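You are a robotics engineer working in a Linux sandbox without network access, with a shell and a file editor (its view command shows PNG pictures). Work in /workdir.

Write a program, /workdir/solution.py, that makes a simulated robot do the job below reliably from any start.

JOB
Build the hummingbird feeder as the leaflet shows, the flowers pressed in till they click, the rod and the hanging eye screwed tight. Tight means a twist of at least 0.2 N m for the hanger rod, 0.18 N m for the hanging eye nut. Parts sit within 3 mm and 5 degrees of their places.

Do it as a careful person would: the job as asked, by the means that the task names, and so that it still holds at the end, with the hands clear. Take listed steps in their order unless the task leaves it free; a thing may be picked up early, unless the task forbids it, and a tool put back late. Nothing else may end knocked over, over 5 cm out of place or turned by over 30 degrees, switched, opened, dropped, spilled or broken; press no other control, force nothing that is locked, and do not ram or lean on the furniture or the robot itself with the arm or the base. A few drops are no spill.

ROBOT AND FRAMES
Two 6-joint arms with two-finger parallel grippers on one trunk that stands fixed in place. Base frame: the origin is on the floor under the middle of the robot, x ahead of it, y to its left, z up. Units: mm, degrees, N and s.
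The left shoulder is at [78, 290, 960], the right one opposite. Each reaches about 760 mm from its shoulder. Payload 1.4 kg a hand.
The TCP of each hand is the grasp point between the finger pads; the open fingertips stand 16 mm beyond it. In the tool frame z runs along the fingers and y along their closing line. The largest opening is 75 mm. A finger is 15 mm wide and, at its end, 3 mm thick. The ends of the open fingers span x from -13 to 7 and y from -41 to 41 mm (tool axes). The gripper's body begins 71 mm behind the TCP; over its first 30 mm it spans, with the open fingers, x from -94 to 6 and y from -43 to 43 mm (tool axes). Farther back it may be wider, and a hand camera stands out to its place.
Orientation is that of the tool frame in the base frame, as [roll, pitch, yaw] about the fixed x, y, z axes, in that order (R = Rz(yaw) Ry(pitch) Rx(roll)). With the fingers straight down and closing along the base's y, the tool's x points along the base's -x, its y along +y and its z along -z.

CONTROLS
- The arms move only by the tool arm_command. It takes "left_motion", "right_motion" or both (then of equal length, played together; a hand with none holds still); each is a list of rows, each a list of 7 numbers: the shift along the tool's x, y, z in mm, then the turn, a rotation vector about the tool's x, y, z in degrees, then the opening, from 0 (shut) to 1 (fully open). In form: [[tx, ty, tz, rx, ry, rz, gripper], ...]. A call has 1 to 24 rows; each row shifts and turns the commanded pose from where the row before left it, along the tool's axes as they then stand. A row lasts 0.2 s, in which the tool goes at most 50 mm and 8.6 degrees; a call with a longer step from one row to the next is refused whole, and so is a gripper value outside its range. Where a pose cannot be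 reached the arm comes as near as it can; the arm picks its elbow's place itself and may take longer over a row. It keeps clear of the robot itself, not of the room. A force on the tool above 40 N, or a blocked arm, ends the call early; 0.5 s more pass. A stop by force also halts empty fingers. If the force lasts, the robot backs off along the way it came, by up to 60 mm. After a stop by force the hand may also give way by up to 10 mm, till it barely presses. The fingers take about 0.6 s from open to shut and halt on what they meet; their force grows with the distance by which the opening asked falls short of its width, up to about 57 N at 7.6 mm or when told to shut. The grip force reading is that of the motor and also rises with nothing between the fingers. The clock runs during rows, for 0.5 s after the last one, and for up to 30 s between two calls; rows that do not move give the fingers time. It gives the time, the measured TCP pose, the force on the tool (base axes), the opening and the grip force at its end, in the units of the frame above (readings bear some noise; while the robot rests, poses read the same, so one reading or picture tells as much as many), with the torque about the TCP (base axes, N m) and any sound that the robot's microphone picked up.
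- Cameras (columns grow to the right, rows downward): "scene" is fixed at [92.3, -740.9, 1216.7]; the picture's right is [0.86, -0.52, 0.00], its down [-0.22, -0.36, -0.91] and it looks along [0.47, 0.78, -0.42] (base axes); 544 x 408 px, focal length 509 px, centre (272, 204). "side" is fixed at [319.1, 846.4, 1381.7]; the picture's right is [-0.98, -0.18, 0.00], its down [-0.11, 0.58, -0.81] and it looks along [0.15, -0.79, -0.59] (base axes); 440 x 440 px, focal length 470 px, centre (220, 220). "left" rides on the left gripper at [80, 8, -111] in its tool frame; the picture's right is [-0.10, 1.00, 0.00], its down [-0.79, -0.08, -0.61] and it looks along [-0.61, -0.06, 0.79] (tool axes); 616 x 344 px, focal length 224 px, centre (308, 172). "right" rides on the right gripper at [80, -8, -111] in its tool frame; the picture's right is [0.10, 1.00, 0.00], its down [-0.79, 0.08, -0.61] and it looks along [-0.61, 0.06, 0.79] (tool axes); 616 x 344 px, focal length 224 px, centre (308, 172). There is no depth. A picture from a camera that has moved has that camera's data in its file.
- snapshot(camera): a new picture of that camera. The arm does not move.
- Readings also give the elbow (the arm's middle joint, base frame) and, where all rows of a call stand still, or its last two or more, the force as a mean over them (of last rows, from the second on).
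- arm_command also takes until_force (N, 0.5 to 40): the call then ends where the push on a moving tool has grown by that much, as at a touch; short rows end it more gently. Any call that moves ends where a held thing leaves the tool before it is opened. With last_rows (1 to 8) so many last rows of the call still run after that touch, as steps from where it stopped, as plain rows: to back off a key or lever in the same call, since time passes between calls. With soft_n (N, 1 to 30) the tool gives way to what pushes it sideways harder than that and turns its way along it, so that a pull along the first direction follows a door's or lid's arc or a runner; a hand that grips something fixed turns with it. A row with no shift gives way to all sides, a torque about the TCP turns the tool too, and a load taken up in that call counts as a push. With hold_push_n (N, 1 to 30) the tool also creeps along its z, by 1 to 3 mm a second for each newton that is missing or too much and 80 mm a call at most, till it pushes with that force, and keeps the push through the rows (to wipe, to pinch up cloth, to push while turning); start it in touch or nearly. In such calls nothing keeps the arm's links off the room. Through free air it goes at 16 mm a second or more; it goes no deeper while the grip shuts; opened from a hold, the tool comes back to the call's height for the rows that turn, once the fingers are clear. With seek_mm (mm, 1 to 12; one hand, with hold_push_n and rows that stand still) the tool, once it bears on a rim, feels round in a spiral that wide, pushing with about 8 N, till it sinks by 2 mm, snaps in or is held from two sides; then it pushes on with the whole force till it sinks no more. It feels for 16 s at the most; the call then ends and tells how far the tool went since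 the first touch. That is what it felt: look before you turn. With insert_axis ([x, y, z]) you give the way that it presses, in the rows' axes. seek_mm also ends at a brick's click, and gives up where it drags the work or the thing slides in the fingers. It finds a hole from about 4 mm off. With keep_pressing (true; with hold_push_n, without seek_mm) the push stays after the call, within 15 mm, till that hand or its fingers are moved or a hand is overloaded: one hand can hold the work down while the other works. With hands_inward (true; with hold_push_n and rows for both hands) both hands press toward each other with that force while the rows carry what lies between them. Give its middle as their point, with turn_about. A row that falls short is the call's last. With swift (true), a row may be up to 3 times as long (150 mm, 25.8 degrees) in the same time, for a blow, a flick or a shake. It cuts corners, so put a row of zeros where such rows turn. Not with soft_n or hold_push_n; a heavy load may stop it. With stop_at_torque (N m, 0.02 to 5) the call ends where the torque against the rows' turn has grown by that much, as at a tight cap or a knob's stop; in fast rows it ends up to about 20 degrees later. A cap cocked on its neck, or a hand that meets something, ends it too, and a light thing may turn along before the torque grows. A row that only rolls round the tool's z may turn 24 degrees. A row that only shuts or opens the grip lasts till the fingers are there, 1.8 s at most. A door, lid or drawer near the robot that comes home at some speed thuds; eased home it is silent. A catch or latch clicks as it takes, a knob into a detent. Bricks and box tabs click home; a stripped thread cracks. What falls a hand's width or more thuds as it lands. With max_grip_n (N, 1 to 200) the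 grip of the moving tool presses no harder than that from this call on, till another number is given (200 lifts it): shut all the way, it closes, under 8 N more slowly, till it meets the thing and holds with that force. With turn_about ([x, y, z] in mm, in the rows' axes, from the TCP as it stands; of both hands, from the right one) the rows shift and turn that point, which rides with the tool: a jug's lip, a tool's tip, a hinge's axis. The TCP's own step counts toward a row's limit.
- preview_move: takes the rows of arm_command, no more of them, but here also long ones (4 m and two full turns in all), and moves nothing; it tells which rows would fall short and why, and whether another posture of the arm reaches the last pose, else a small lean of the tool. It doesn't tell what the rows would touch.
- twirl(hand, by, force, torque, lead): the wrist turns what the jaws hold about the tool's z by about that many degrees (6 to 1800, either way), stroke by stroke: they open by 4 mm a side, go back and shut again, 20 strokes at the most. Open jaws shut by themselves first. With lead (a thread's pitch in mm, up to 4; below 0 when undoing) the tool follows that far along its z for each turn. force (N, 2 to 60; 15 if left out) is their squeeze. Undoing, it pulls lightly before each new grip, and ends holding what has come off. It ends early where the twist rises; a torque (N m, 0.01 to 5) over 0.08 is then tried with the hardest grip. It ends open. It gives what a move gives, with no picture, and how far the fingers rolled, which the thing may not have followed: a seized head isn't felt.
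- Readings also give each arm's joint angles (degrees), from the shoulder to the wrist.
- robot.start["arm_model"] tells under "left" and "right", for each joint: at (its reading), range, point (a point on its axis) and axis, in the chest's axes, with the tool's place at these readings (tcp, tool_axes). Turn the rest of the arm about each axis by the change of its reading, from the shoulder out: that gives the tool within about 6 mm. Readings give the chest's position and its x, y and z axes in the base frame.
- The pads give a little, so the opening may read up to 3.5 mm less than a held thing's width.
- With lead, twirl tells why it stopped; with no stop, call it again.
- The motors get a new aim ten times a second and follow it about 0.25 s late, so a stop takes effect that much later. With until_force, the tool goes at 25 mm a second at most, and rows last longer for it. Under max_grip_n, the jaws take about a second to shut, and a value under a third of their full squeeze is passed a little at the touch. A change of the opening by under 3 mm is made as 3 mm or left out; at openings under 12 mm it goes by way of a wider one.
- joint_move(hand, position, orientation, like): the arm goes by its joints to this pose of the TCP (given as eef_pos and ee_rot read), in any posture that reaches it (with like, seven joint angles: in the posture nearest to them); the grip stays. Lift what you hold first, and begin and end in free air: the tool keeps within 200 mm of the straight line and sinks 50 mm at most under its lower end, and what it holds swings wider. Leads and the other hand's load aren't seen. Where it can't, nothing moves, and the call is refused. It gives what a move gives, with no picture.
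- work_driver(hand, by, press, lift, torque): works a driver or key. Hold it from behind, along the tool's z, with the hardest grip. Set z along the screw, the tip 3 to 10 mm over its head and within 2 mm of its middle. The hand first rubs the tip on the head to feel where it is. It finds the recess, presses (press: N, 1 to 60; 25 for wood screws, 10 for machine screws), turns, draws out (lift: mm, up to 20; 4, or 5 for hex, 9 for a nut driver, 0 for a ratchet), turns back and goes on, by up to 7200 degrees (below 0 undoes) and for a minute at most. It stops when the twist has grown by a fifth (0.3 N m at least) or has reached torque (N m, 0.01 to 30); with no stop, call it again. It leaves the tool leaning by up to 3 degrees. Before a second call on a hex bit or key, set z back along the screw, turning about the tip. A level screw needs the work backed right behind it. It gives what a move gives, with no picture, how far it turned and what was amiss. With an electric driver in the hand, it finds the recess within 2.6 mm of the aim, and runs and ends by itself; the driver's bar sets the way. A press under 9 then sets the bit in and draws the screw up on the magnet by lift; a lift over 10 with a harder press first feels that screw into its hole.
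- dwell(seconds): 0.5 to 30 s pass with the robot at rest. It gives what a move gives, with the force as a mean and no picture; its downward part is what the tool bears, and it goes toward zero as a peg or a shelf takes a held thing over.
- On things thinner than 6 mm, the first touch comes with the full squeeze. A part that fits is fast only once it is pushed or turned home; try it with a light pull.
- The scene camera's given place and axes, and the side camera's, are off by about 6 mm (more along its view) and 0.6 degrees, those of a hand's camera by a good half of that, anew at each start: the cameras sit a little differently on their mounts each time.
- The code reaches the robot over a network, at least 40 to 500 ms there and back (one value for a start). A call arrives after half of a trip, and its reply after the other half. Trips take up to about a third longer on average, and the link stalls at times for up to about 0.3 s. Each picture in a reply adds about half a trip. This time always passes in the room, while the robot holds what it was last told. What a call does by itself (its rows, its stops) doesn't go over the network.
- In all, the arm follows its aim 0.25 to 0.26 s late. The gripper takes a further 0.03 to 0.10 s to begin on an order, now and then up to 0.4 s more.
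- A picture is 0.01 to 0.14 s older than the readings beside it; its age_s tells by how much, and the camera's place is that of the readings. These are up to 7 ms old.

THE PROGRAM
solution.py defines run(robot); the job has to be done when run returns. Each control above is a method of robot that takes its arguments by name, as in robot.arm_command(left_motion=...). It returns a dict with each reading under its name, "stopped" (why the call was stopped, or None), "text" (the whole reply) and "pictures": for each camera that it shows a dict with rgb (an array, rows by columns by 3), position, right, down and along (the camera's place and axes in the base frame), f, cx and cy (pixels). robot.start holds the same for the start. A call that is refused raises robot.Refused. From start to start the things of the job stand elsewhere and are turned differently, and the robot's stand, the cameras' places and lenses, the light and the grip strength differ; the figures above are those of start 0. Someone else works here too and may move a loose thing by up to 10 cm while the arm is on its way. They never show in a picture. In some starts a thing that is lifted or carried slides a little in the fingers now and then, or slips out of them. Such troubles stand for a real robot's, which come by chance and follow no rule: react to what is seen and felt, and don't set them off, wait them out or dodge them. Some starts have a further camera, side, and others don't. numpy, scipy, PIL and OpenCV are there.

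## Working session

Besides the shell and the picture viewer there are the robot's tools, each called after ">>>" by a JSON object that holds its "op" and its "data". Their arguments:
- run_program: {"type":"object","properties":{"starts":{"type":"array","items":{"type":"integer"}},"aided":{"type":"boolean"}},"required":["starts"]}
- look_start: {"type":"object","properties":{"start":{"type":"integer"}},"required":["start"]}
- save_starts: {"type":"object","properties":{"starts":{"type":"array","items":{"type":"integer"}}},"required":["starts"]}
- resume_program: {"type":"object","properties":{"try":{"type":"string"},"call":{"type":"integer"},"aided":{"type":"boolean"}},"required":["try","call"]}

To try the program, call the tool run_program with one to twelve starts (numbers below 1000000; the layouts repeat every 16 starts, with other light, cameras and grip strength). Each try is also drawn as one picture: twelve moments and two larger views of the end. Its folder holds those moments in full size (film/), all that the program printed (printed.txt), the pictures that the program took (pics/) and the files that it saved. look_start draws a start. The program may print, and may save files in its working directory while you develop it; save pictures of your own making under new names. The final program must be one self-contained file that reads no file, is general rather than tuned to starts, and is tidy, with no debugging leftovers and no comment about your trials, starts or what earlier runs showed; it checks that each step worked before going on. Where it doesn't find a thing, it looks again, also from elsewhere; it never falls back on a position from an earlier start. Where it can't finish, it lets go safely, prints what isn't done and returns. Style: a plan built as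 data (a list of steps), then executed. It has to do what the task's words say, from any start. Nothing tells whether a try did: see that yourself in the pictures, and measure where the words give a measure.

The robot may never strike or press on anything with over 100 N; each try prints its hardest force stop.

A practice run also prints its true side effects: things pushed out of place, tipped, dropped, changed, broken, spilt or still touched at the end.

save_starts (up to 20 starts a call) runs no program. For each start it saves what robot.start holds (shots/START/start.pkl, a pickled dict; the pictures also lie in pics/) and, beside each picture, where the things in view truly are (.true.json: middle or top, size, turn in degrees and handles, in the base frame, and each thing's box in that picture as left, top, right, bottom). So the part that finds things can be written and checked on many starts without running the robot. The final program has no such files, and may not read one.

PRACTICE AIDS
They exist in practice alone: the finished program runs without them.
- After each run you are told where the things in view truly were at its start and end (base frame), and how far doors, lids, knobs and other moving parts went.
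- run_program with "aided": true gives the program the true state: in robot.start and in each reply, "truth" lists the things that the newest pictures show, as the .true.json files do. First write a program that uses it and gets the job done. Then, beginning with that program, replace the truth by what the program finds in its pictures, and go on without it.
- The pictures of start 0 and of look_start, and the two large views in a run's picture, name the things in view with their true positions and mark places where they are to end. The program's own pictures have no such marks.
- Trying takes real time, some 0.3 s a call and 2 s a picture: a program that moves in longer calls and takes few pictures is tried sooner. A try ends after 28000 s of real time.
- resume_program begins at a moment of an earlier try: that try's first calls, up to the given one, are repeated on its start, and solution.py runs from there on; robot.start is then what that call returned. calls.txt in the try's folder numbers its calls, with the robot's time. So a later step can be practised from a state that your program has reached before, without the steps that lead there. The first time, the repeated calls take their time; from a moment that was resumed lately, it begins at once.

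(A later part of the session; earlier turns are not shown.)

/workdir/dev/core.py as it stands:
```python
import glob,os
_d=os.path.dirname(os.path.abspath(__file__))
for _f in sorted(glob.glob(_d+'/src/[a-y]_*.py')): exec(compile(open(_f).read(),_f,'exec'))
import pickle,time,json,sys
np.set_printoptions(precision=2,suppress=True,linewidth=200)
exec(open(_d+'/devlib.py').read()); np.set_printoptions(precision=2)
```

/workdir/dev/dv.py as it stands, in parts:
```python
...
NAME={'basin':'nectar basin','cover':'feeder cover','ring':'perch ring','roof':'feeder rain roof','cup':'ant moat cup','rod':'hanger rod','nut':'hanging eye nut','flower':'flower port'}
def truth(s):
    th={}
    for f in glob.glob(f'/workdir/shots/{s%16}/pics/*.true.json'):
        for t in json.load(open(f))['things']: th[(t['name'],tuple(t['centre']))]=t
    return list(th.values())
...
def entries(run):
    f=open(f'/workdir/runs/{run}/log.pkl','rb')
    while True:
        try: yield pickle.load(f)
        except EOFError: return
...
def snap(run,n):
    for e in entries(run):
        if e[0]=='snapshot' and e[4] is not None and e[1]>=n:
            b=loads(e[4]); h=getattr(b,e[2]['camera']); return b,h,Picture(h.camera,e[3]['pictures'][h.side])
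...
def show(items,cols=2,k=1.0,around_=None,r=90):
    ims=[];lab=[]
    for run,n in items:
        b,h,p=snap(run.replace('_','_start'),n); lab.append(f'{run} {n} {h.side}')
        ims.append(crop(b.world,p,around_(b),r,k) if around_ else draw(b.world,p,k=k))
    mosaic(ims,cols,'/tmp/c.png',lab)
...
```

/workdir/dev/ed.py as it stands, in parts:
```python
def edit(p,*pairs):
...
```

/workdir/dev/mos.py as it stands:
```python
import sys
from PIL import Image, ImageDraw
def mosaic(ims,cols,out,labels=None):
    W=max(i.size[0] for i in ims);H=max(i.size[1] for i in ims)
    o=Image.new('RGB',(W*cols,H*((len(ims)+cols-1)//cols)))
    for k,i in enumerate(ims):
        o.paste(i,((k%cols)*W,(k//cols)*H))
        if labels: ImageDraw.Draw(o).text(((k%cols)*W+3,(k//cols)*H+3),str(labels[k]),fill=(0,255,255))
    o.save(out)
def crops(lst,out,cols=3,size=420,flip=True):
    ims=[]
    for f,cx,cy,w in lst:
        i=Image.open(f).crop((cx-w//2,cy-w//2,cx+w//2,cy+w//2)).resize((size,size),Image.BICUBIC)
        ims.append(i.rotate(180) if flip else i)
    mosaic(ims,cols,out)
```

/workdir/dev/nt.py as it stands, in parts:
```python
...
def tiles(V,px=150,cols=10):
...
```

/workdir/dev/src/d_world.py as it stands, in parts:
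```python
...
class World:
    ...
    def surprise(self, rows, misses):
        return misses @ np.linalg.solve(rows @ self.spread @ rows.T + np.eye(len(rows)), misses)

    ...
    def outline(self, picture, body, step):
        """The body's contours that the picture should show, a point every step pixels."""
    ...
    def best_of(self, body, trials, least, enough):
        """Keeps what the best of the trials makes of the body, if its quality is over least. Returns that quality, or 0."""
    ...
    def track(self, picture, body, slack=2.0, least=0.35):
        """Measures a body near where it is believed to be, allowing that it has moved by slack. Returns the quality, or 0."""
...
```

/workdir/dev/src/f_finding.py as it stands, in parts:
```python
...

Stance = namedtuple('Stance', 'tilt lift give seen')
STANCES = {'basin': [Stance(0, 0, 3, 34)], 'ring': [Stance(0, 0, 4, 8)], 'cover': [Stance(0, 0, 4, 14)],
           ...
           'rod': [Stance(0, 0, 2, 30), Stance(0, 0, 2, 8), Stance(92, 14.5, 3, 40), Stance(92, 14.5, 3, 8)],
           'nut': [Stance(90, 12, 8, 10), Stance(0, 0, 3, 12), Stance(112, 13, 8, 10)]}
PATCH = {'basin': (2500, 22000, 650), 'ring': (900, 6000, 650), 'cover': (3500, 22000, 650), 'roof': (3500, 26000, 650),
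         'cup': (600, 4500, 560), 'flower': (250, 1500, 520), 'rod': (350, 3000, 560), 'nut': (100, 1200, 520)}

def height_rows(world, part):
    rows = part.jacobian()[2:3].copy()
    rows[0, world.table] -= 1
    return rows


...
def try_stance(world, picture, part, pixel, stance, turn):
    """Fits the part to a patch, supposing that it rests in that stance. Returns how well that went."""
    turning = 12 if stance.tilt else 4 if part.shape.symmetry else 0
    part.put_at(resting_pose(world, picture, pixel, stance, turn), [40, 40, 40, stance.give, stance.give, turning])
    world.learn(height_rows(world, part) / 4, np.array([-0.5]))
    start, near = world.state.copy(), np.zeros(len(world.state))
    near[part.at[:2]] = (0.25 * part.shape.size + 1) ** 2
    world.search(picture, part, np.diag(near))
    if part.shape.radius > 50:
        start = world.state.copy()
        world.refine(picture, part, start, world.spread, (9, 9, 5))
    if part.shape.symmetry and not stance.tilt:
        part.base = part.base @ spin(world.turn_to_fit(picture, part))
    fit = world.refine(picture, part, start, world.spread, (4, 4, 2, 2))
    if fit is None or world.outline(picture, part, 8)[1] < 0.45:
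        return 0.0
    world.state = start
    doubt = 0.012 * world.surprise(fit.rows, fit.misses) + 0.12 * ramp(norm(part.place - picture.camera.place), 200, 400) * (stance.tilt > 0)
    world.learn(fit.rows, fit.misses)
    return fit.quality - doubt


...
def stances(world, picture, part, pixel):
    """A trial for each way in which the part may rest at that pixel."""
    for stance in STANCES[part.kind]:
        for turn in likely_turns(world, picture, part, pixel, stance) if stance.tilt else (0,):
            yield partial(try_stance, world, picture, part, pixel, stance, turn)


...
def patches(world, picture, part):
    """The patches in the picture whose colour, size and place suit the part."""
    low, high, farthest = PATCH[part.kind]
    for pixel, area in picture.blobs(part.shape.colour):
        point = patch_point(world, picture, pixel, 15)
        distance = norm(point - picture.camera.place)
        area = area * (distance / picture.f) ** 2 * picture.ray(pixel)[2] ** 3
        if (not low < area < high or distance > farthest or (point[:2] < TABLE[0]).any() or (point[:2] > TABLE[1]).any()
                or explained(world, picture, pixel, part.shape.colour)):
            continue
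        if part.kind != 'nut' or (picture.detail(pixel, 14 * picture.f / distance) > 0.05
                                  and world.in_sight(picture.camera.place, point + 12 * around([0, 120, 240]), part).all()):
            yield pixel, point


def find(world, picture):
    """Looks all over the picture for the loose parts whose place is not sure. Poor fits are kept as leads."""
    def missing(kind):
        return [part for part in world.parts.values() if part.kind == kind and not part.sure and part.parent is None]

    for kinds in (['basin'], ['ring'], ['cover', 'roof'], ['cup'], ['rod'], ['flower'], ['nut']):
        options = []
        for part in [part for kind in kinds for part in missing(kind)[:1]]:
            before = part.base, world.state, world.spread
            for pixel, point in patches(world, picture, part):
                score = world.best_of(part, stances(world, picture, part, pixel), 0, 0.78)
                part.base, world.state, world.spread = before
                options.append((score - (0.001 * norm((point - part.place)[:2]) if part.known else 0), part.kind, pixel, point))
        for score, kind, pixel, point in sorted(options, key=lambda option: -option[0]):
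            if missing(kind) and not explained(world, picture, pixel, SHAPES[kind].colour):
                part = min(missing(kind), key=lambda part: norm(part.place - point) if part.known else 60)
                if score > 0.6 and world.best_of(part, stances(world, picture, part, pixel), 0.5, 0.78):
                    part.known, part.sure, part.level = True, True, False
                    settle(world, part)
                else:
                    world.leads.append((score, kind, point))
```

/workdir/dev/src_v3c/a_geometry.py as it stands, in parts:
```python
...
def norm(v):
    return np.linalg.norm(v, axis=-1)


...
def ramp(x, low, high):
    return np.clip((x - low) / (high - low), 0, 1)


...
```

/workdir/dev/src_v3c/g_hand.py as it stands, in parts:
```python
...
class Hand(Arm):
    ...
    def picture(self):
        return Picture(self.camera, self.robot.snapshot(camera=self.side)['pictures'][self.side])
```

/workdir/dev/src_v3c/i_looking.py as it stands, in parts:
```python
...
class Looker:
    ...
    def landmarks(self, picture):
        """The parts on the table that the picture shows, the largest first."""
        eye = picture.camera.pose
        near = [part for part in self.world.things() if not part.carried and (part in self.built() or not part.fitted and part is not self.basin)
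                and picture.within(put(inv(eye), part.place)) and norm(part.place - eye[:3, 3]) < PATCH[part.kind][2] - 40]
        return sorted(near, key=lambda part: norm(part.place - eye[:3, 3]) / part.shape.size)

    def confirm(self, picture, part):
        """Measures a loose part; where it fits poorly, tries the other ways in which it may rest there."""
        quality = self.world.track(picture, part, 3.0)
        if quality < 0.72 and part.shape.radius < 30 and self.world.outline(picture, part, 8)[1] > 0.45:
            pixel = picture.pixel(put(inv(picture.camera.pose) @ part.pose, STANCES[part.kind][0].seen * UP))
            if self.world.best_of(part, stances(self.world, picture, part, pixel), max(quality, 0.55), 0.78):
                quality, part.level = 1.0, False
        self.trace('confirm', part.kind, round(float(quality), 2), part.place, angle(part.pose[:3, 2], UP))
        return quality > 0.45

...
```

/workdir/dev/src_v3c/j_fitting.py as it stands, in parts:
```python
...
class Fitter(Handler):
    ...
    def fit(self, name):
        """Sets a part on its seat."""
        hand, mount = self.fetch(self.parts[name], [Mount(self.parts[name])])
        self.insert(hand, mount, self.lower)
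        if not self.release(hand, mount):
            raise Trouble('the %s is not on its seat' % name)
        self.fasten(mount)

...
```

```bash
cd /workdir/dev; python3 - <<'E'
from ed import edit
edit('f_finding.py',
("Stance = namedtuple('Stance', 'tilt lift give seen')","""# How a part may rest: its tilt, the height of its origin, how far the tilt may be off, the height on its axis
# of the patch that shows, and by how much better a rare stance has to fit.
Stance = namedtuple('Stance', 'tilt lift give seen rare', defaults=[0.0])"""),
("Stance(112, 13, 8, 10)]}","Stance(112, 13, 6, 10, 0.08)]}"),
("PATCH = {","\ndef height_rows","""
# The least and the largest area of a part's patch, how far off it can be made out, and how well it has to fit.
Patch = namedtuple('Patch', 'low high farthest least', defaults=[0.6])
PATCHES = {'basin': Patch(2500, 22000, 650), 'ring': Patch(900, 6000, 650), 'cover': Patch(3500, 22000, 650),
           'roof': Patch(3500, 26000, 650), 'cup': Patch(600, 4500, 560), 'flower': Patch(250, 1500, 520),
           'rod': Patch(350, 3000, 560), 'nut': Patch(100, 1200, 520, 0.48)}

"""),
("""    if fit is None or world.outline(picture, part, 8)[1] < 0.45:
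        return 0.0
    world.state = start
    doubt = 0.012 * world.surprise(fit.rows, fit.misses) + 0.12 * ramp(norm(part.place - picture.camera.place), 200, 400) * (stance.tilt > 0)
""","""    shown = world.outline(picture, part, 4)[1]
    if fit is None or shown < 0.45:
        return 0.0
    world.state = start
    doubt = stance.rare + 0.012 * world.surprise(fit.rows, fit.misses)
    if stance.tilt:
        doubt += 0.12 * ramp(norm(part.place - picture.camera.place), 200, 400) + 0.4 * (1 - shown) * (part.kind == 'nut')
"""),
("low, high, farthest = PATCH[part.kind]","low, high, farthest, _ = PATCHES[part.kind]"),
("if score > 0.6 and world.best_of(part, stances(world, picture, part, pixel), 0.5, 0.78):","least = PATCHES[kind].least\n                if score > least and world.best_of(part, stances(world, picture, part, pixel), least - 0.1, 0.78):"))
edit('i_looking.py',("PATCH[part.kind][2] - 40","PATCHES[part.kind].farthest - 40"),
("max(quality, 0.55), 0.78)","max(quality, PATCHES[part.kind].least - 0.05), 0.78)"))
E
cat > /tmp/a.py <<'E'
from nt import *
tiles([v for v in V if v[-1]>275],170,9)
for run,n in [('016_2',382),('016_12',486),('016_7',685),('016_2',380),('016_12',484)]:
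    b,h,p=snap(run.replace('_','_start'),n); print(b.world.track(p,b.parts['nut'],3.0,0.0))
E
rm /tmp/c.png; time python3 - < /tmp/a.py
```

```text
none 5 of 35 true [0.33 0.42 0.51 0.6  0.7 ] ghost [0.   0.29 0.39 0.4 ]
0.5951097527205353
0.6039576518482396
0.5753090573383159
0.6115402858704329
0.732320751641926
real	0m24.817s
user	0m41.903s
sys	0m2.153s
```

View /tmp/c.png

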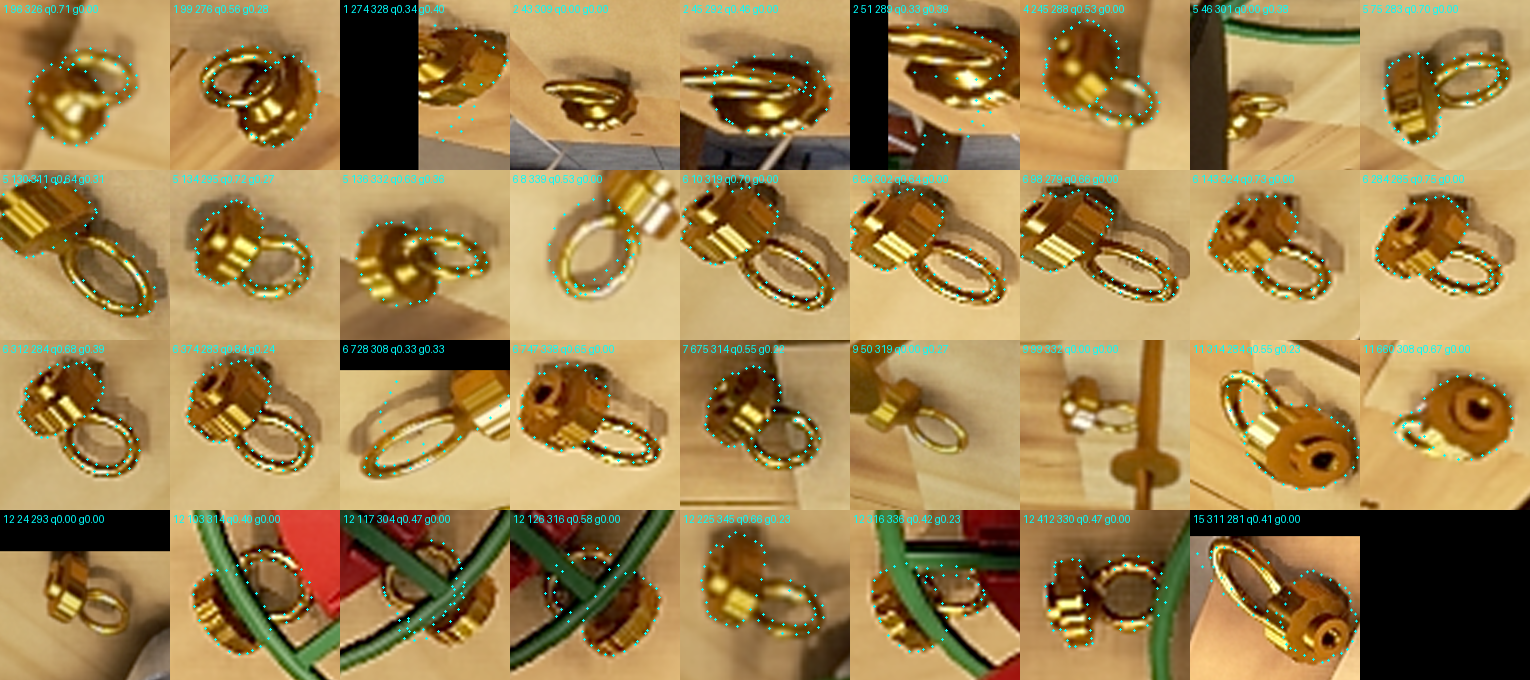

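```bash
cd /workdir/dev; Q=1 ./lg 016_5 60 100 150 | grep -v "study.*\(ring\|roof\|cover\|flower\|cup\)" | head -60; cat > /tmp/a.py <<'E'
from dv import *
last=None
for e in entries('016_start5'):
    if e[1]>150: break
    for t in e[3].get('truth') or []:
        if t['name']==NAME['rod'] and (t['centre'],t['tilt'])!=last: last=(t['centre'],t['tilt']); print(e[1],e[0],last)
E
python3 - < /tmp/a.py
```

```text
60 aim 8.11 [-0.2,-0.4,0.0] tilt 0.21 cocoriri
64 dipped -4.6 aside 1.32 tilt 1.88 TRUE basin [427,220,778] yaw -90 tilt 0 | ring [-1,0,60] yaw 91 tilt 2
65 lower 0.79 0.23
70 released True 1.31 0.64 0.16 -0.12 True TRUE basin [427,220,778] yaw -90 tilt 0 | ring [1,1,47] yaw 92 tilt 0
70 CHECKPOINT 4
70 STEP put the perch ring on the cover True
70 CHECKPOINT 5
70 STEP bring the feeder within easy reach True
70 . move right [371.3,-206.3,885.4] 35.0 spare 38.7
72 confirm rod 0.95 [450.3,-185.4,748.6] 0.0
72 . study right nut 0.79
72 fetch rod [451.3,-184.8,746.6] ('left',(36.9),45)
72 relay rod left 3.86 0.1 [340.8,463.5,748.1] True
72 . move right [250.0,-380.0,990.0] 0.0 spare 42.69
73 move left [425.6,-159.0,886.9] 45.0 spare -2.63
75 . study left rod 0.92
77 . study left rod 0.86
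82 . study left rod 0.9
82 took rod 5.0 [2.0,0.7,-0.5,-0.5,-0.3,0.0]
82 . move left [341.9,464.1,882.1] 44.69 spare 2.0
84 . study left rod 0.89
88 SOUND heard: thud
88 . move left [264.0,420.2,887.4] 35.0 spare 9.31
90 confirm rod 0.0 [335.8,459.9,746.2] 1.91
90 . move left [288.5,391.3,885.6] 22.0 spare 28.71
92 confirm rod 0.0 [337.5,458.7,746.9] 1.77
92 . move left [534.8,288.5,888.1] 10.0 spare 5.0
94 . move left [330.0,370.0,1000.0] 0.0 spare 49.62
96 . study left rod 0.0
96 . move left [311.3,269.4,888.6] 10.0 spare 55.0
98 confirm rod 0.0 [338.9,458.0,746.6] 1.84
98 . move left [294.9,186.2,888.4] 10.0 spare 55.0
100 . move left [470.0,300.0,975.0] 12.0 spare 55.0Traceback (most recent call last):
  File "<stdin>", line 1, in <module>
  File "/workdir/dev/dv.py", line 1, in <module>
    from core import *
  File "/workdir/dev/core.py", line 3, in <module>
    for _f in sorted(glob.glob(_d+'/src/[a-y]_*.py')): exec(compile(open(_f).read(),_f,'exec'))
                                                       ~~~~^^^^^^^^^^^^^^^^^^^^^^^^^^^^^^^^^^^^
  File "/workdir/dev/src/a_geometry.py", line 13, in <module>
    from scipy.spatial import ConvexHull
    from ._kdtree import *
    from ._ckdtree import cKDTree, cKDTreeNode  # type: ignore[import-not-found]
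    ^^^^^^^^^^^^^^^^^^^^^^^^^^^^^^^^^^^^^^^^^^
  File "scipy/spatial/_ckdtree.pyx", line 11, in init scipy.spatial._ckdtree
    from ._base import *
    from ._sputils import (asmatrix, check_reshape_kwargs, check_shape,
                           get_sum_dtype, isdense, isscalarlike, _todata,
                           matrix, validateaxis, getdtype, is_pydata_spmatrix)
    from scipy._lib._util import np_long, np_ulong
    from scipy._lib._array_api import (Array, array_namespace, is_lazy_array,
                                       is_numpy, is_marray, xp_result_device,
                                       xp_size, xp_result_type)
    from scipy._lib.array_api_compat import (
    ...<11 lines>...
    )
    from numpy import *  # noqa: F403  # pyright: ignore[reportWildcardImportFromLibrary]
    ^^^^^^^^^^^^^^^^^^^
  File "<frozen importlib._bootstrap>", line 1418, in _handle_fromlist
  File "<frozen importlib._bootstrap>", line 1420, in _handle_fromlist
    import numpy.f2py as f2py
    from . import diagnose, f2py2e
    from . import (
    ...<8 lines>...
    )
    from .crackfortran import markoutercomma
    from pathlib import Path
    from ._local import *
    import ntpath
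  File "<frozen importlib._bootstrap>", line 1360, in _find_and_load
  File "<frozen importlib._bootstrap>", line 1331, in _find_and_load_unlocked
  File "<frozen importlib._bootstrap>", line 935, in _load_unlocked
  File "<frozen importlib._bootstrap>", line 1176, in exec_module
  File "<frozen ntpath>", line 172, in <module>
  File "/workdir/dev/nt.py", line 3, in <module>
    D=pickle.load(open('/workdir/dev/cache/nut.pkl','rb'))
      ^^^^^^
NameError: name 'pickle' is not defined. Did you forget to import 'pickle'?
```

```bash
cd /workdir/dev; mv nt.py nuts.py; rm -rf __pycache__/nt.*; cat > /tmp/a.py <<'E'
from dv import *
last=None
for e in entries('016_start5'):
    if e[1]>100: break
    if 84<=e[1]<=89 and e[0]=='arm_command':
        r=e[3]; print(e[1],len(e[2]['left_motion']),r['left_eef_pos'],r['left_ee_rot'],r['left_grip_width'],r['left_contact_force'],r.get('heard'))
    for t in e[3].get('truth') or []:
        if t['name']==NAME['rod'] and (t['centre'],t['tilt'])!=last: last=(t['centre'],t['tilt']); print(e[1],e[0],last)
show([('016_5',n) for n in (84,90)],cols=2,k=1.2)
E
rm -f /tmp/c.png; python3 - < /tmp/a.py; ls ../runs/016_start5/ ../runs/016_start5/film | head -40
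```

```text
0 start ([458.0, -170.0, 813.0], 0)
80 arm_command ([458.0, -171.0, 814.0], 0)
81 arm_command ([456.0, -168.0, 839.0], 1)
83 arm_command ([320.0, 470.0, 835.0], 1)
85 7 [328.4, 472.3, 855.0] [177.9, 40.6, -150.7] 5.0 [1.0, 1.1, 0.6] None
85 arm_command ([325.0, 473.0, 821.0], 1)
86 6 [327.3, 471.6, 847.1] [178.1, 39.5, -150.6] 5.0 [-0.4, -1.5, 3.6] None
86 arm_command ([323.0, 472.0, 814.0], 4)
87 3 [327.4, 472.0, 847.5] [178.1, 39.6, -150.6] 19.0 [-0.8, 0.2, -0.4] None
87 arm_command ([306.0, 468.0, 813.0], 8)
88 9 [296.1, 453.4, 870.8] [177.9, 40.9, -150.8] 19.0 [1.8, -0.2, -0.4] thud
88 arm_command ([-144.0, 428.0, 12.0], 91)
89 7 [252.4, 425.7, 883.7] [178.3, 33.5, -150.1] 74.8 [0.0, -0.6, -1.4] None
../runs/016_start5/:
calls.txt
ck_0.pkl
ck_1.pkl
ck_10.pkl
ck_2.pkl
ck_3.pkl
ck_4.pkl
ck_5.pkl
film
film.png
log.pkl
log.txt
pics
printed.txt
solution.py
trouble.pkl

../runs/016_start5/film:
00_0s.png
01_45s.png
02_66s.png
03_101s.png
04_138s.png
05_179s.png
06_256s.png
07_325s.png
08_462s.png
09_648s.png
10_727s.png
11_809s.png
```

View /tmp/c.png

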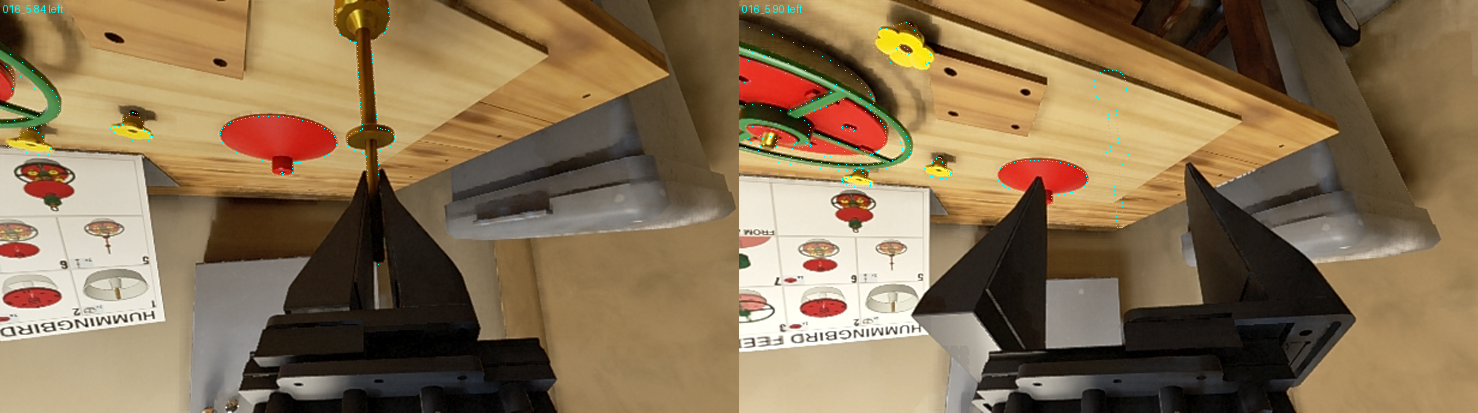

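```bash
cd /workdir/dev; grep -h "relay\|fetch rod\|fetch roof\|fetch cup\|fetch nut\|carry" ../runs/016_start*/log.txt /dev/null | wc -l; for s in 1 2 3 4 5 6 7 9 11 12 15; do echo "== $s"; grep "relay\|fetch rod\|fetch roof\|fetch cup\|fetch nut\|  carry" ../runs/016_start$s/log.txt | sed 's/np.float64//g; s/  */ /g; s/, /,/g; s/^\[\([0-9]*\) [0-9]*\]/\1/' | cut -c1-100 | head -12; done; cat > /tmp/a.py <<'E'
from dv import *
for s in range(16):
    T={}
    for t in truth(s): T.setdefault(t['name'],t)
    print(s,' '.join(f"{k} {int(T[NAME[k]]['centre'][0])},{int(T[NAME[k]]['centre'][1])}" for k in ('basin','cover','ring','roof','cup','rod','nut')))
E
python3 - < /tmp/a.py
```

```text
123
== 1
96 fetch rod [452.9,-186.8,746.3] ('left',(36.9),45)
96 relay rod left 3.86 0.11 [393.7,488.9,741.5] True
113 fetch rod [391.5,488.6,746.0] ('left',(0.1),8)
238 fetch roof [641.6,448.7,746.7] ('left',(3.2),30)
272 fetch cup [595.3,50.0,745.1] ('left',(3.2),30)
307 fetch nut [538.4,-233.2,758.1] None
307 relay nut right 7.18 2.53 [376.7,-9.4,742.5] True
327 fetch nut [377.5,-10.7,742.8] ('left',(2.7),15)
== 2
69 fetch rod [519.5,-211.5,745.5] ('left',(97.3),60)
69 relay rod left 7.02 0.37 [454.6,516.4,748.2] True
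88 fetch rod [448.4,513.3,745.2] ('left',(0.4),15)
221 fetch roof [626.7,429.6,745.0] ('left',(2.6),30)
255 fetch cup [409.4,3.1,745.0] ('left',(0.5),15)
359 fetch nut [404.5,-235.3,756.3] None
359 relay nut left 5.69 1.46 [420.8,463.9,748.2] True
378 fetch nut [415.4,464.6,743.7] ('left',(1.5),15)
391 fetch nut [416.1,466.2,741.1] ('left',(1.5),15)
404 fetch nut [414.7,465.7,744.2] ('left',(1.5),15)
== 3
88 carry left 0.1 7.5 [438.4,324.7,744.2]
360 relay flower right 5.92 1.4 [438.3,41.4,745.6] True
561 relay flower left 1.02 4.91 [430.0,73.4,748.8] False
621 fetch rod [507.0,-364.2,746.4] None
621 relay rod right 0.89 0.1 [433.9,82.8,745.6] True
638 fetch rod [430.0,80.4,746.0] ('left',(0.1),8)
== 4
191 relay flower left 1.66 1.4 [401.1,467.4,743.6] True
245 fetch rod [512.0,-208.6,744.7] ('right',(63.7),53)
245 relay rod left 7.02 0.3 [434.5,520.9,743.6] True
262 fetch rod [431.2,516.3,744.4] ('left',(0.3),8)
414 fetch roof [651.1,378.9,744.5] ('left',(2.9),30)
447 fetch cup [620.8,58.9,741.7] ('left',(12.5),38)
447 relay cup left 2.73 0.37 [406.8,470.2,743.6] True
465 fetch cup [403.4,473.9,744.5] ('left',(0.4),15)
== 5
72 fetch rod [451.3,-184.8,746.6] ('left',(36.9),45)
72 relay rod left 3.86 0.1 [340.8,463.5,748.1] True
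== 6
93 carry left 0.89 22.5 [455.4,380.5,748.5]
728 fetch rod [509.8,-311.7,746.7] None
728 relay rod right 2.62 0.38 [508.2,78.8,748.3] True
747 fetch rod [521.2,84.7,745.9] ('left',(0.4),15)
== 7
89 carry left 0.1 7.5 [409.0,353.5,742.4]
144 relay flower left 2.33 1.24 [443.2,149.0,746.0] True
229 relay flower left 4.82 1.32 [442.1,39.1,746.4] True
278 fetch rod [501.6,-327.7,747.3] None
278 relay rod right 0.88 0.11 [438.0,80.2,746.4] True
295 fetch rod [434.3,76.4,747.2] ('left',(0.1),8)
439 fetch roof [668.3,258.3,747.1] ('left',(5.5),38)
489 fetch roof [668.5,259.2,746.9] ('left',(5.5),38)
528 fetch cup [579.4,6.2,746.5] ('left',(3.6),30)
584 fetch cup [395.8,368.0,905.4] ('left',(0.2),8)
681 fetch nut [374.7,-385.5,754.2] None
681 relay nut right 5.33 1.82 [468.5,97.8,746.4] True
== 9
79 carry left 0.1 7.5 [449.9,370.8,744.5]
99 fetch rod [515.0,-319.7,742.7] None
99 relay rod right 1.13 0.1 [449.1,86.5,742.9] True
116 fetch rod [444.5,82.2,742.4] ('left',(0.1),8)
265 fetch roof [703.2,249.8,742.0] ('left',(15.4),45)
265 relay roof left 3.86 5.7 [473.1,-180.6,742.9] True
284 fetch roof [467.7,-181.4,742.0] ('left',(5.5),38)
311 fetch roof [464.8,-178.8,742.1] ('left',(5.5),38)
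340 fetch roof [464.6,-174.4,742.2] ('left',(5.5),38)
369 fetch roof [463.1,-169.6,742.2] ('left',(5.5),38)
== 11
440 fetch rod [503.8,-262.3,743.6] ('right',(37.5),45)
440 relay rod right 1.64 17.79 [561.3,-48.2,744.6] True
458 fetch rod [561.6,-49.5,743.2] ('left',(17.9),38)
458 relay rod left 2.9 0.36 [415.3,418.1,744.4] True
477 fetch rod [405.7,419.2,743.1] ('left',(0.4),15)
619 fetch roof [622.5,377.3,743.4] ('left',(2.6),30)
657 fetch cup [433.1,-84.3,743.0] ('left',(0.8),15)
696 fetch nut [394.5,-255.5,753.0] None
696 relay nut right 6.46 38.72 [391.0,-274.5,740.7] True
713 fetch nut [390.9,-276.8,742.6] ('left',(38.7),45)
713 relay nut left 3.86 1.56 [415.3,418.1,744.4] True
 if last or grasp and grasp.cost < AWKWARD or not self.relay(part,mount.goal(),grasp.cost - 2.5 if g
== 12
73 fetch rod [497.3,-211.0,745.0] ('right',(63.8),53)
73 relay rod left 5.66 0.37 [448.2,516.9,745.8] True
92 fetch rod [441.1,512.1,744.6] ('left',(0.4),8)
256 fetch roof [715.4,427.6,743.5] ('left',(33.5),53)
256 relay roof left 6.24 1.87 [459.2,-70.3,744.7] True
276 fetch roof [459.2,-73.4,744.4] ('left',(1.9),23)
308 fetch cup [622.3,32.5,744.0] ('left',(13.1),38)
308 relay cup left 3.38 0.4 [420.2,466.8,745.8] True
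318 fetch cup [615.4,-45.4,744.2] ('left',(28.9),45)
318 relay cup left 3.86 0.4 [420.2,466.8,745.8] True
334 fetch cup [412.3,462.6,743.5] ('left',(0.4),15)
442 fetch nut [487.2,63.9,756.5] None
== 15
77 carry left 0.1 7.5 [444.6,493.6,744.0]
94 carry left 0.1 7.5 [444.6,493.6,744.0]
112 fetch rod [513.2,-196.3,743.5] ('left',(63.6),53)
112 relay rod left 5.5 0.37 [485.8,226.4,743.1] True
131 fetch rod [475.6,226.3,743.2] ('left',(0.4),15)
274 fetch roof [689.8,449.8,742.9] ('left',(15.4),45)
274 relay roof left 3.87 1.86 [490.9,-61.3,742.2] True
291 fetch roof [490.3,-58.7,743.0] ('left',(1.8),23)
335 fetch roof [499.6,-0.3,756.4] ('left',(1.8),23)
363 fetch roof [489.6,-61.6,743.6] ('left',(1.9),23)
390 fetch roof [490.2,-61.3,743.7] ('left',(1.9),23)
0 basin 568,35 cover 452,370 ring 481,-180 roof 623,322 cup 431,82 rod 523,-319 nut 393,-324
1 basin 437,224 cover 409,525 ring 412,40 roof 625,478 cup 595,78 rod 465,-166 nut 533,-198
2 basin 476,197 cover 450,481 ring 559,-58 roof 621,432 cup 406,5 rod 517,-209 nut 398,-214
3 basin 475,63 cover 448,320 ring 468,-230 roof 657,137 cup 621,-136 rod 508,-370 nut 375,-401
4 basin 478,170 cover 448,470 ring 430,-46 roof 660,364 cup 620,45 rod 508,-220 nut 536,-270
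5 basin 428,220 cover 360,494 ring 533,-19 roof 568,470 cup 312,81 rod 458,-170 nut 554,-168
6 basin 555,68 cover 461,381 ring 564,-163 roof 718,303 cup 390,11 rod 515,-310 nut 441,-94
7 basin 478,73 cover 412,358 ring 474,-177 roof 672,272 cup 589,18 rod 517,-316 nut 407,-364
8 basin 478,170 cover 448,470 ring 584,-70 roof 679,353 cup 413,60 rod 508,-220 nut 413,-281
9 basin 486,74 cover 456,374 ring 476,-176 roof 706,252 cup 452,-29 rod 516,-316 nut 590,-339
10 basin 479,215 cover 451,528 ring 448,-46 roof 659,358 cup 628,161 rod 511,-175 nut 568,-218
11 basin 491,180 cover 441,445 ring 602,-55 roof 611,397 cup 433,-67 rod 511,-244 nut 396,-260
12 basin 474,179 cover 451,480 ring 459,-70 roof 720,426 cup 620,33 rod 496,-211 nut 483,85
13 basin 499,85 cover 409,343 ring 456,-216 roof 659,268 cup 401,-76 rod 496,-356 nut 453,-347
14 basin 468,-18 cover 448,320 ring 468,-230 roof 694,240 cup 609,-23 rod 508,-370 nut 449,-412
15 basin 518,234 cover 438,505 ring 493,-49 roof 681,466 cup 500,91 rod 518,-183 nut 354,-94
```

```bash
cd /workdir/dev; cat > /tmp/a.py <<'E'
from dv import *
for s,n0 in [(1,96),(2,69),(3,621),(4,245),(5,72),(6,728),(7,278),(9,99),(11,440),(11,458),(12,73),(15,112)]:
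    out=[];side=None
    for e in entries(f'016_start{s}'):
        if e[1]<n0+8: continue
        if e[1]>n0+19: break
        if e[0]=='arm_command':
            side=[k for k in e[2] if 'motion' in k][0][:-7]; r=e[3]
            t=[t for t in r['truth'] if t['name']==NAME['rod']]
            if t and (r[side+'_grip_width']<30): out.append((e[1],t[0]['centre'],t[0]['tilt'],r[side+'_grip_width'],r[side+'_contact_force'][2]))
    k=[i for i,o in enumerate(out) if o[3]>12 and i and out[i-1][3]<8]
    if k: print(s,' | '.join(f"{np.array(o[1]).astype(int).tolist()} t{o[2]} F{o[4]}" for o in out[k[0]-2:k[0]+2]))
E
python3 - < /tmp/a.py
```

```text
1 [373, 506, 815] t2 F0.2 | [374, 507, 814] t3 F5.3 | [370, 504, 814] t2 F0.1 | [371, 505, 814] t0 F-1.0
2 [442, 516, 819] t0 F0.4 | [440, 515, 814] t1 F2.8 | [440, 515, 814] t0 F0.2 | [440, 515, 813] t0 F-1.8
3 [438, 78, 818] t2 F-0.5 | [438, 77, 814] t2 F4.5 | [436, 75, 814] t0 F-1.5 | [436, 76, 813] t0 F-0.3
4 [444, 506, 816] t1 F0.3 | [444, 506, 814] t2 F3.3 | [443, 505, 814] t2 F-0.4 | [442, 504, 813] t0 F-1.0
5 [325, 473, 821] t1 F0.6 | [323, 472, 814] t4 F3.6 | [306, 468, 813] t8 F-0.4 | [-144, 428, 12] t91 F-0.4
6 [518, 84, 833] t1 F-1.0 | [520, 84, 814] t1 F-0.8 | [530, 92, 814] t5 F0.6 | [526, 87, 814] t0 F-0.1
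7 [444, 87, 814] t2 F-0.4 | [444, 87, 814] t2 F3.0 | [441, 84, 814] t1 F-0.2 | [443, 85, 813] t0 F-1.1
9 [448, 88, 817] t2 F0.3 | [447, 87, 814] t2 F5.4 | [445, 84, 814] t1 F-1.4 | [446, 85, 813] t0 F-0.7
11 [563, -29, 825] t1 F-0.8 | [562, -30, 814] t2 F1.6 | [558, -33, 814] t2 F-0.9 | [560, -32, 814] t0 F-0.5
11 [396, 433, 816] t3 F0.2 | [396, 433, 814] t4 F5.5 | [396, 432, 814] t3 F-0.3 | [392, 433, 814] t0 F0.4
12 [446, 514, 819] t2 F0.1 | [445, 513, 814] t2 F2.6 | [444, 512, 814] t2 F0.2 | [442, 511, 813] t0 F-0.6
15 [473, 237, 816] t2 F1.1 | [472, 237, 814] t2 F3.4 | [472, 238, 814] t2 F-0.4 | [470, 238, 813] t0 F-0.3
```

```bash
cd /workdir/dev; Q=1 ./lg 016_9 265 297 130 | grep -v "study.*\(flower\|cup\|nut\)" | head -60; cat > /tmp/a.py <<'E'
from dv import *
show([('016_9',n) for n in (289,293,295,296)]+[('016_15',n) for n in (296,300,347,348)],cols=3,k=0.85)
E
rm -f /tmp/c.png; python3 - < /tmp/a.py
```

```text
265 confirm roof 0.98 [703.1,249.9,742.0] 0.02
265 fetch roof [703.2,249.8,742.0] ('left',(15.4),45)
265 relay roof left 3.86 5.7 [473.1,-180.6,742.9] True
265 . move left [658.4,249.8,819.7] 44.99 spare 7.8
267 . study left roof 0.98
269 . study left roof 0.96
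275 . study left roof 0.85
275 took roof 27.1 [2.6,0.2,-0.6,0.0,0.5,0.2]
275 . move left [467.7,-175.2,814.6] 45.49 spare 2.0
277 . study left roof 0.91
277 . study left ring 0.0
281 . move left [250.0,420.0,990.0] 0.0 spare 2.0
282 . move right [467.8,-179.8,868.9] 10.0 spare 55.0
284 confirm roof 0.98 [467.0,-180.6,743.2] 0.36
284 fetch roof [467.7,-181.4,742.0] ('left',(5.5),38)
284 . move right [250.0,-380.0,990.0] 0.0 spare 55.0
285 . move left [440.6,-154.1,824.8] 37.47 spare 5.69
287 . study left roof 0.97
289 . study left roof 0.96
293 . study left roof 0.95
293 took roof 26.7 [1.9,-0.1,-1.7,0.0,0.6,-0.1]
293 . move left [434.1,358.4,999.3] 38.33 spare 2.0
296 . study left ring 0.0
296 . study left cover 0.0
296 . study left rod 0.0
296 . study right ring 0.0
296 . study right cover 0.0
296 . study right rod 0.0
296 refind 0.0 [0.0,0.0,0.0,0.0,0.0,0.0]
296 refind 0.0 [0.0,0.0,0.0,0.0,0.0,0.0]
296 TROUBLE Could not slide the rain roof onto the rod: the basin is not where it was.
297 . move left [463.5,-177.1,812.9] 38.06 spare 0.87
```

View /tmp/c.png

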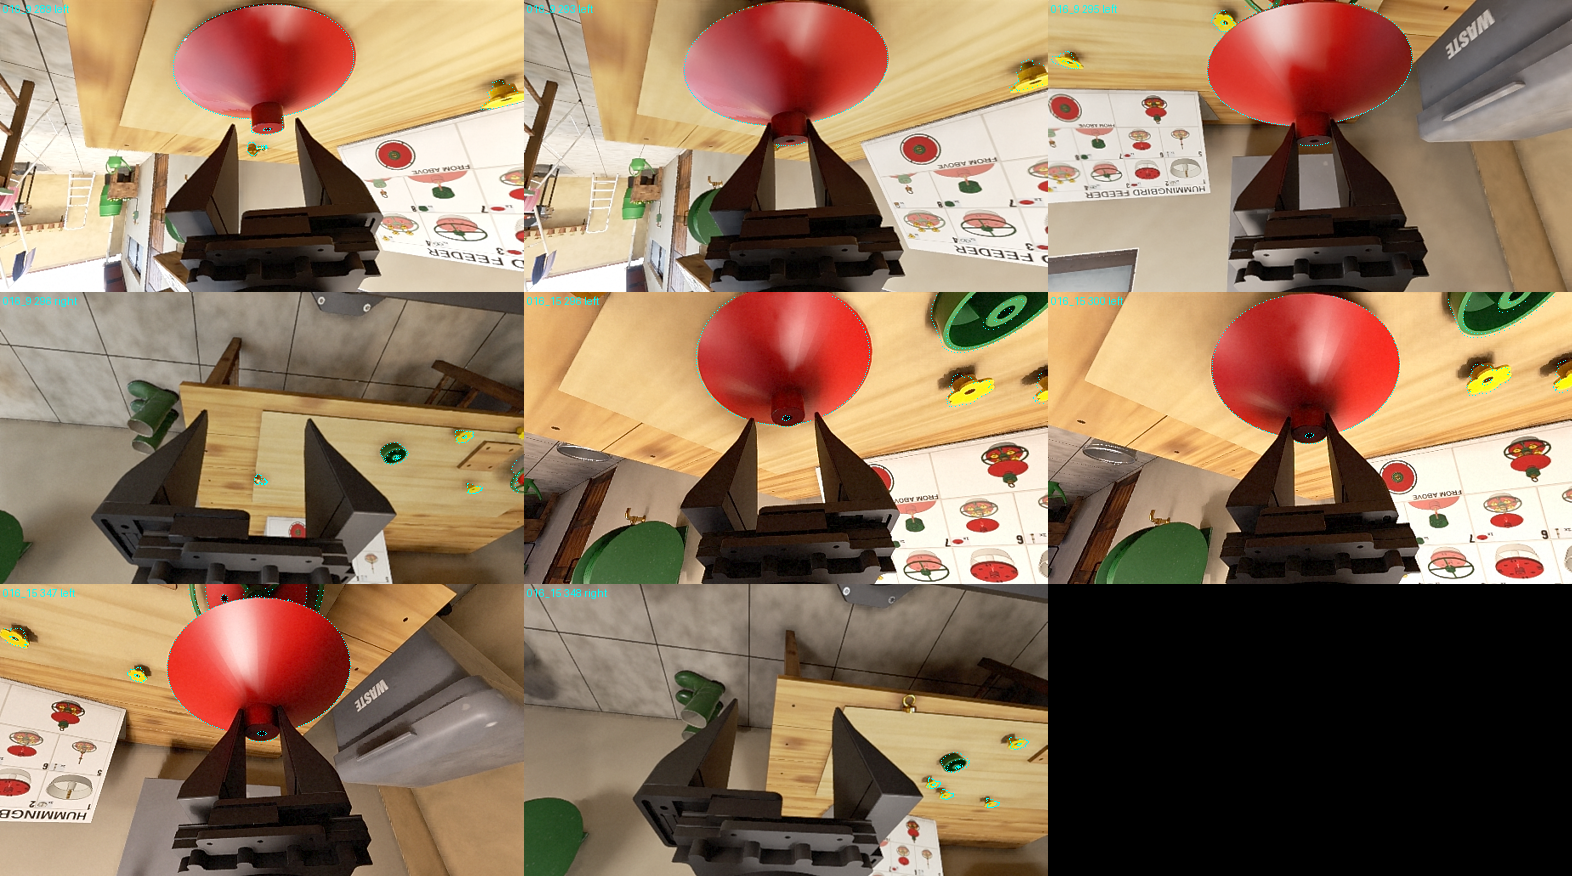

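```bash
cd /workdir/dev; ./lg 016_15 76 100 130; ./lg 016_15 290 302 130;  ./lg 016_15 388 399 130; ./lg 016_7 436 500 130; ./lg 016_7 528 600 150
```

```text
77 released True 0.7 0.85 0.06 0.1 True TRUE basin [517,234,778] yaw 3 tilt 0 | ring [0,-1,47] yaw 62 tilt 0
77 CHECKPOINT 4
77 STEP put the perch ring on the cover True
77 carry left 0.1 7.5 [444.6,493.6,744.0]
87 took basin 6.5 [-1.3,0.8,4.4,-0.1,-1.0,-0.5]
88 STOPPED stopped in row 1 (left hand): the held thing left the tool; the commanded pose is now the measured one
88 TROUBLE Could not bring the feeder within easy reach: the basin slipped out.
94 carry left 0.1 7.5 [444.6,493.6,744.0]
291 confirm roof 0.98 [489.5,-58.1,743.9] 0.22
291 fetch roof [490.3,-58.7,743.0] ('left',(1.8),23)
300 took roof 26.5 [1.2,-0.2,-0.9,0.1,0.7,-0.1]
301 STOPPED stopped in row 6 (left hand): the held thing left the tool; the commanded pose is now the measured one
301 TROUBLE Could not slide the rain roof onto the rod: the roof slipped out.
390 confirm roof 0.98 [489.5,-60.5,744.4] 0.19
390 fetch roof [490.2,-61.3,743.7] ('left',(1.9),23)
398 STOPPED stopped in row 7 (left hand): the held thing left the tool; the commanded pose is now the measured one
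398 TROUBLE Could not slide the rain roof onto the rod: the roof slipped out.
436 wrenched 0.18 along 12.0 [397.2,367.1,748.6] TRUE basin [398,374,778] yaw -142 tilt 0 | ring [0,0,47] yaw -114 tilt 0 | rod [0
437 CHECKPOINT 11
437 STEP screw the hanger rod tight True
439 confirm roof 0.98 [668.3,258.3,747.1] 0.08
439 fetch roof [668.3,258.3,747.1] ('left',(5.5),38)
448 missed 0.0
449 TROUBLE Could not slide the rain roof onto the rod: the fingers missed the roof.
481 TROUBLE Could not slide the rain roof onto the rod: the roof is nowhere to be seen.
489 confirm roof 0.97 [668.5,259.2,746.9] 0.04
489 fetch roof [668.5,259.2,746.9] ('left',(5.5),38)
499 took roof 26.6 [2.2,0.2,2.0,-0.4,0.6,-0.0]
528 confirm cup 0.74 [579.4,6.2,746.5] 0.14
528 fetch cup [579.4,6.2,746.5] ('left',(3.6),30)
538 took cup 52.5 [0.9,-0.1,-0.4,-0.0,0.2,0.1]
544 aim 10.29 [0.8,0.6,-0.1] tilt 0.59 rocu
547 aim 10.08 [0.5,-0.1,-0.0] tilt 0.35 rocu
551 dipped -9.46 aside 0.3 tilt 3.27 TRUE basin [398,374,778] yaw -142 tilt 0 | cup [0,0,200] yaw -42 tilt 2
552 lower 13.91 0.94
553 lower 0.99 2.63
558 released True 2.53 0.85 0.46 0.02 False TRUE basin [399,374,778] yaw -142 tilt 0 | cup [0,0,173] yaw -42 tilt 0
561 released True 2.65 1.13 0.91 -0.01 False TRUE basin [399,374,778] yaw -142 tilt 0 | cup [0,0,173] yaw -42 tilt 0
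561 TROUBLE Could not slide the ant moat onto the rod: the cup is not on its seat.
584 confirm cup 0.67 [395.8,368.0,905.4] 0.02
584 fetch cup [395.8,368.0,905.4] ('left',(0.2),8)
594 regain cup 0.36 0.0 [0.0,0.0,0.0,0.0,0.0,0.0]
594 took cup 51.8 [-4.7,-0.6,-2.2,1.0,-2.1,-0.3]
599 regain cup 0.37 0.0 [0.0,0.0,0.0,0.0,0.0,0.0]
```

```bash
cd /workdir/dev; grep -h "released.*\(roof\|cup\|nut\|rod\) \[" ../runs/016_start*/log.txt | sed 's/\[[0-9 ]*\] *released//; s/TRUE basin[^|]*|//; s/ring[^|]*|//; s/yaw.*//' | sort -k7 | cut -c1-80; Q=1 ./lg 016_7 439 460 130 | grep -v "study.*\(flower\|cup\|nut\)" | head -40; cat > /tmp/a.py <<'E'
from dv import *
for e in entries('016_start7'):
    if e[0]=='arm_command' and 'reach' in e[3]['text']:
        print(e[1],[l[:160] for l in e[3]['text'].split('\n') if 'reach' in l or 'other arm' in l][:1])
show([('016_7',n) for n in (442,444,454,456)],cols=2,k=1.0)
E
rm -f /tmp/c.png; python3 - < /tmp/a.py
```

```text
 True 10.08 1.77 1.32 3.13 True   nut [0, 0, 212] 
 True 3.33 3.01 1.51 -2.34 False   nut [0, 0, 212] 
 True 7.63 0.91 1.85 -0.72 True   nut [0, 0, 212] 
 True 9.0 0.84 1.09 -0.06 True   rod [-1, 0, 134] 
 True 6.91 0.61 0.44 0.05 True   rod [0, 0, 134] 
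 True 7.33 0.53 0.5 -0.01 True   rod [0, 0, 134] 
 True 7.38 0.66 1.16 -0.06 True   rod [0, 0, 134] 
 True 7.44 1.56 0.58 0.02 True   rod [0, 0, 134] 
 True 7.61 0.49 0.06 0.02 True   rod [0, 0, 134] 
 True 7.72 2.5 0.62 -0.37 True   rod [0, 0, 134] 
 True 7.74 0.99 0.38 -0.06 True   rod [0, 0, 134] 
 True 8.37 0.15 0.21 -0.03 True   rod [0, 0, 134] 
 True 8.39 0.75 0.18 0.02 True   rod [0, 0, 134] 
 True 1.78 0.1 0.65 0.38 True  cup [0, -1, 173] 
 True 0.23 0.85 0.51 0.56 True  cup [0, 0, 173] 
 True 1.55 1.19 0.44 0.17 True  cup [0, 0, 173] 
 True 1.9 0.37 1.8 -0.0 True  cup [0, 0, 173] 
 True 2.53 0.85 0.46 0.02 False  cup [0, 0, 173] 
 True 2.54 1.37 0.19 -0.11 False  cup [0, 0, 173] 
 True 2.65 1.13 0.91 -0.01 False  cup [0, 0, 173] 
 True 2.75 0.87 1.09 0.08 False  cup [0, 0, 173] 
 True 0.25 0.72 0.73 -0.29 True  cup [0, 1, 173] 
 True 2.42 0.76 0.48 -0.03 True  cup [1, 0, 173] 
 True -0.29 2.09 0.23 0.02 True  roof [-1, 0, 137] 
 True 1.69 0.5 0.47 -0.01 True  roof [0, -1, 137] 
 True 1.26 1.06 0.22 -0.03 True  roof [0, 0, 137] 
 True 1.37 0.7 0.27 0.08 True  roof [0, 0, 137] 
 True 1.91 1.32 0.36 -0.18 True  roof [0, 0, 137] 
 True 1.73 1.59 0.15 -0.07 True  roof [1, 0, 137] 
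439 confirm roof 0.98 [668.3,258.3,747.1] 0.08
439 fetch roof [668.3,258.3,747.1] ('left',(5.5),38)
439 . move right [250.0,-380.0,990.0] 0.0 spare 22.7
440 . move left [629.6,258.4,829.8] 37.56 spare 7.59
442 . study left roof 0.97
444 . study left roof 0.96
448 missed 0.0
449 TROUBLE Could not slide the rain roof onto the rod: the fingers missed the roof.
451 . move left [250.0,420.0,990.0] 0.0 spare 2.0
452 . move right [250.0,-380.0,990.0] 0.0 spare 55.0
453 . move left [325.9,348.7,930.0] 35.0 spare 31.35
455 . study left ring 0.83
455 . study left cover 0.58
455 . study left rod 0.7
455 . move left [624.5,256.1,862.8] 35.0 spare 5.44
457 . study left ring 0.84
457 . study left rod 0.73
457 . study left cover 0.62
457 . move left [330.0,370.0,1000.0] 0.0 spare 55.0
459 . study left ring 0.85
459 . study left rod 0.77
459 . study left cover 0.57
459 . move left [470.0,300.0,975.0] 12.0 spare 10.24
438 ['left hand out of reach, approached as far as the arm can: row 17 (row 17: the arm would meet the other arm; short by 20.0 mm and 0.0 degrees)']
452 ['left hand out of reach, approached as far as the arm can: row 10 (row 10: joint 4 at its end (1 is at the shoulder); short by 32.0 mm and 3.0 degrees)']
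454 ['left hand out of reach, approached as far as the arm can: row 1 (row 1: joint 4 at its end (1 is at the shoulder); short by 59.0 mm and 9.0 degrees)']
456 ['left hand out of reach, approached as far as the arm can: row 1 (row 1: joint 4 at its end (1 is at the shoulder); short by 68.0 mm and 16.0 degrees)']
458 ['left hand out of reach, approached as far as the arm can: row 1 (row 1: joint 4 at its end (1 is at the shoulder); short by 117.0 mm and 8.0 degrees)']
460 ['left hand out of reach, approached as far as the arm can: row 1 (row 1: joint 4 at its end (1 is at the shoulder); short by 94.0 mm and 8.0 degrees)']
466 ['left hand out of reach, approached as far as the arm can: row 1 (row 1: joint 4 at its end (1 is at the shoulder); short by 91.0 mm and 2.0 degrees)']
468 ['left hand out of reach, approached as far as the arm can: row 1 (row 1: joint 4 at its end (1 is at the shoulder); short by 117.0 mm and 8.0 degrees)']
472 ['left hand out of reach, approached as far as the arm can: row 1 (row 1: joint 4 at its end (1 is at the shoulder); short by 99.0 mm and 4.0 degrees)']
474 ['left hand out of reach, approached as far as the arm can: row 1 (row 1: joint 4 at its end (1 is at the shoulder); short by 96.0 mm and 7.0 degrees)']
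478 ['left hand out of reach, approached as far as the arm can: row 1 (row 1: joint 4 at its end (1 is at the shoulder); short by 83.0 mm and 4.0 degrees)']
482 ['left hand out of reach, approached as far as the arm can: row 1 (row 1: joint 4 at its end (1 is at the shoulder); short by 86.0 mm and 6.0 degrees)']
```

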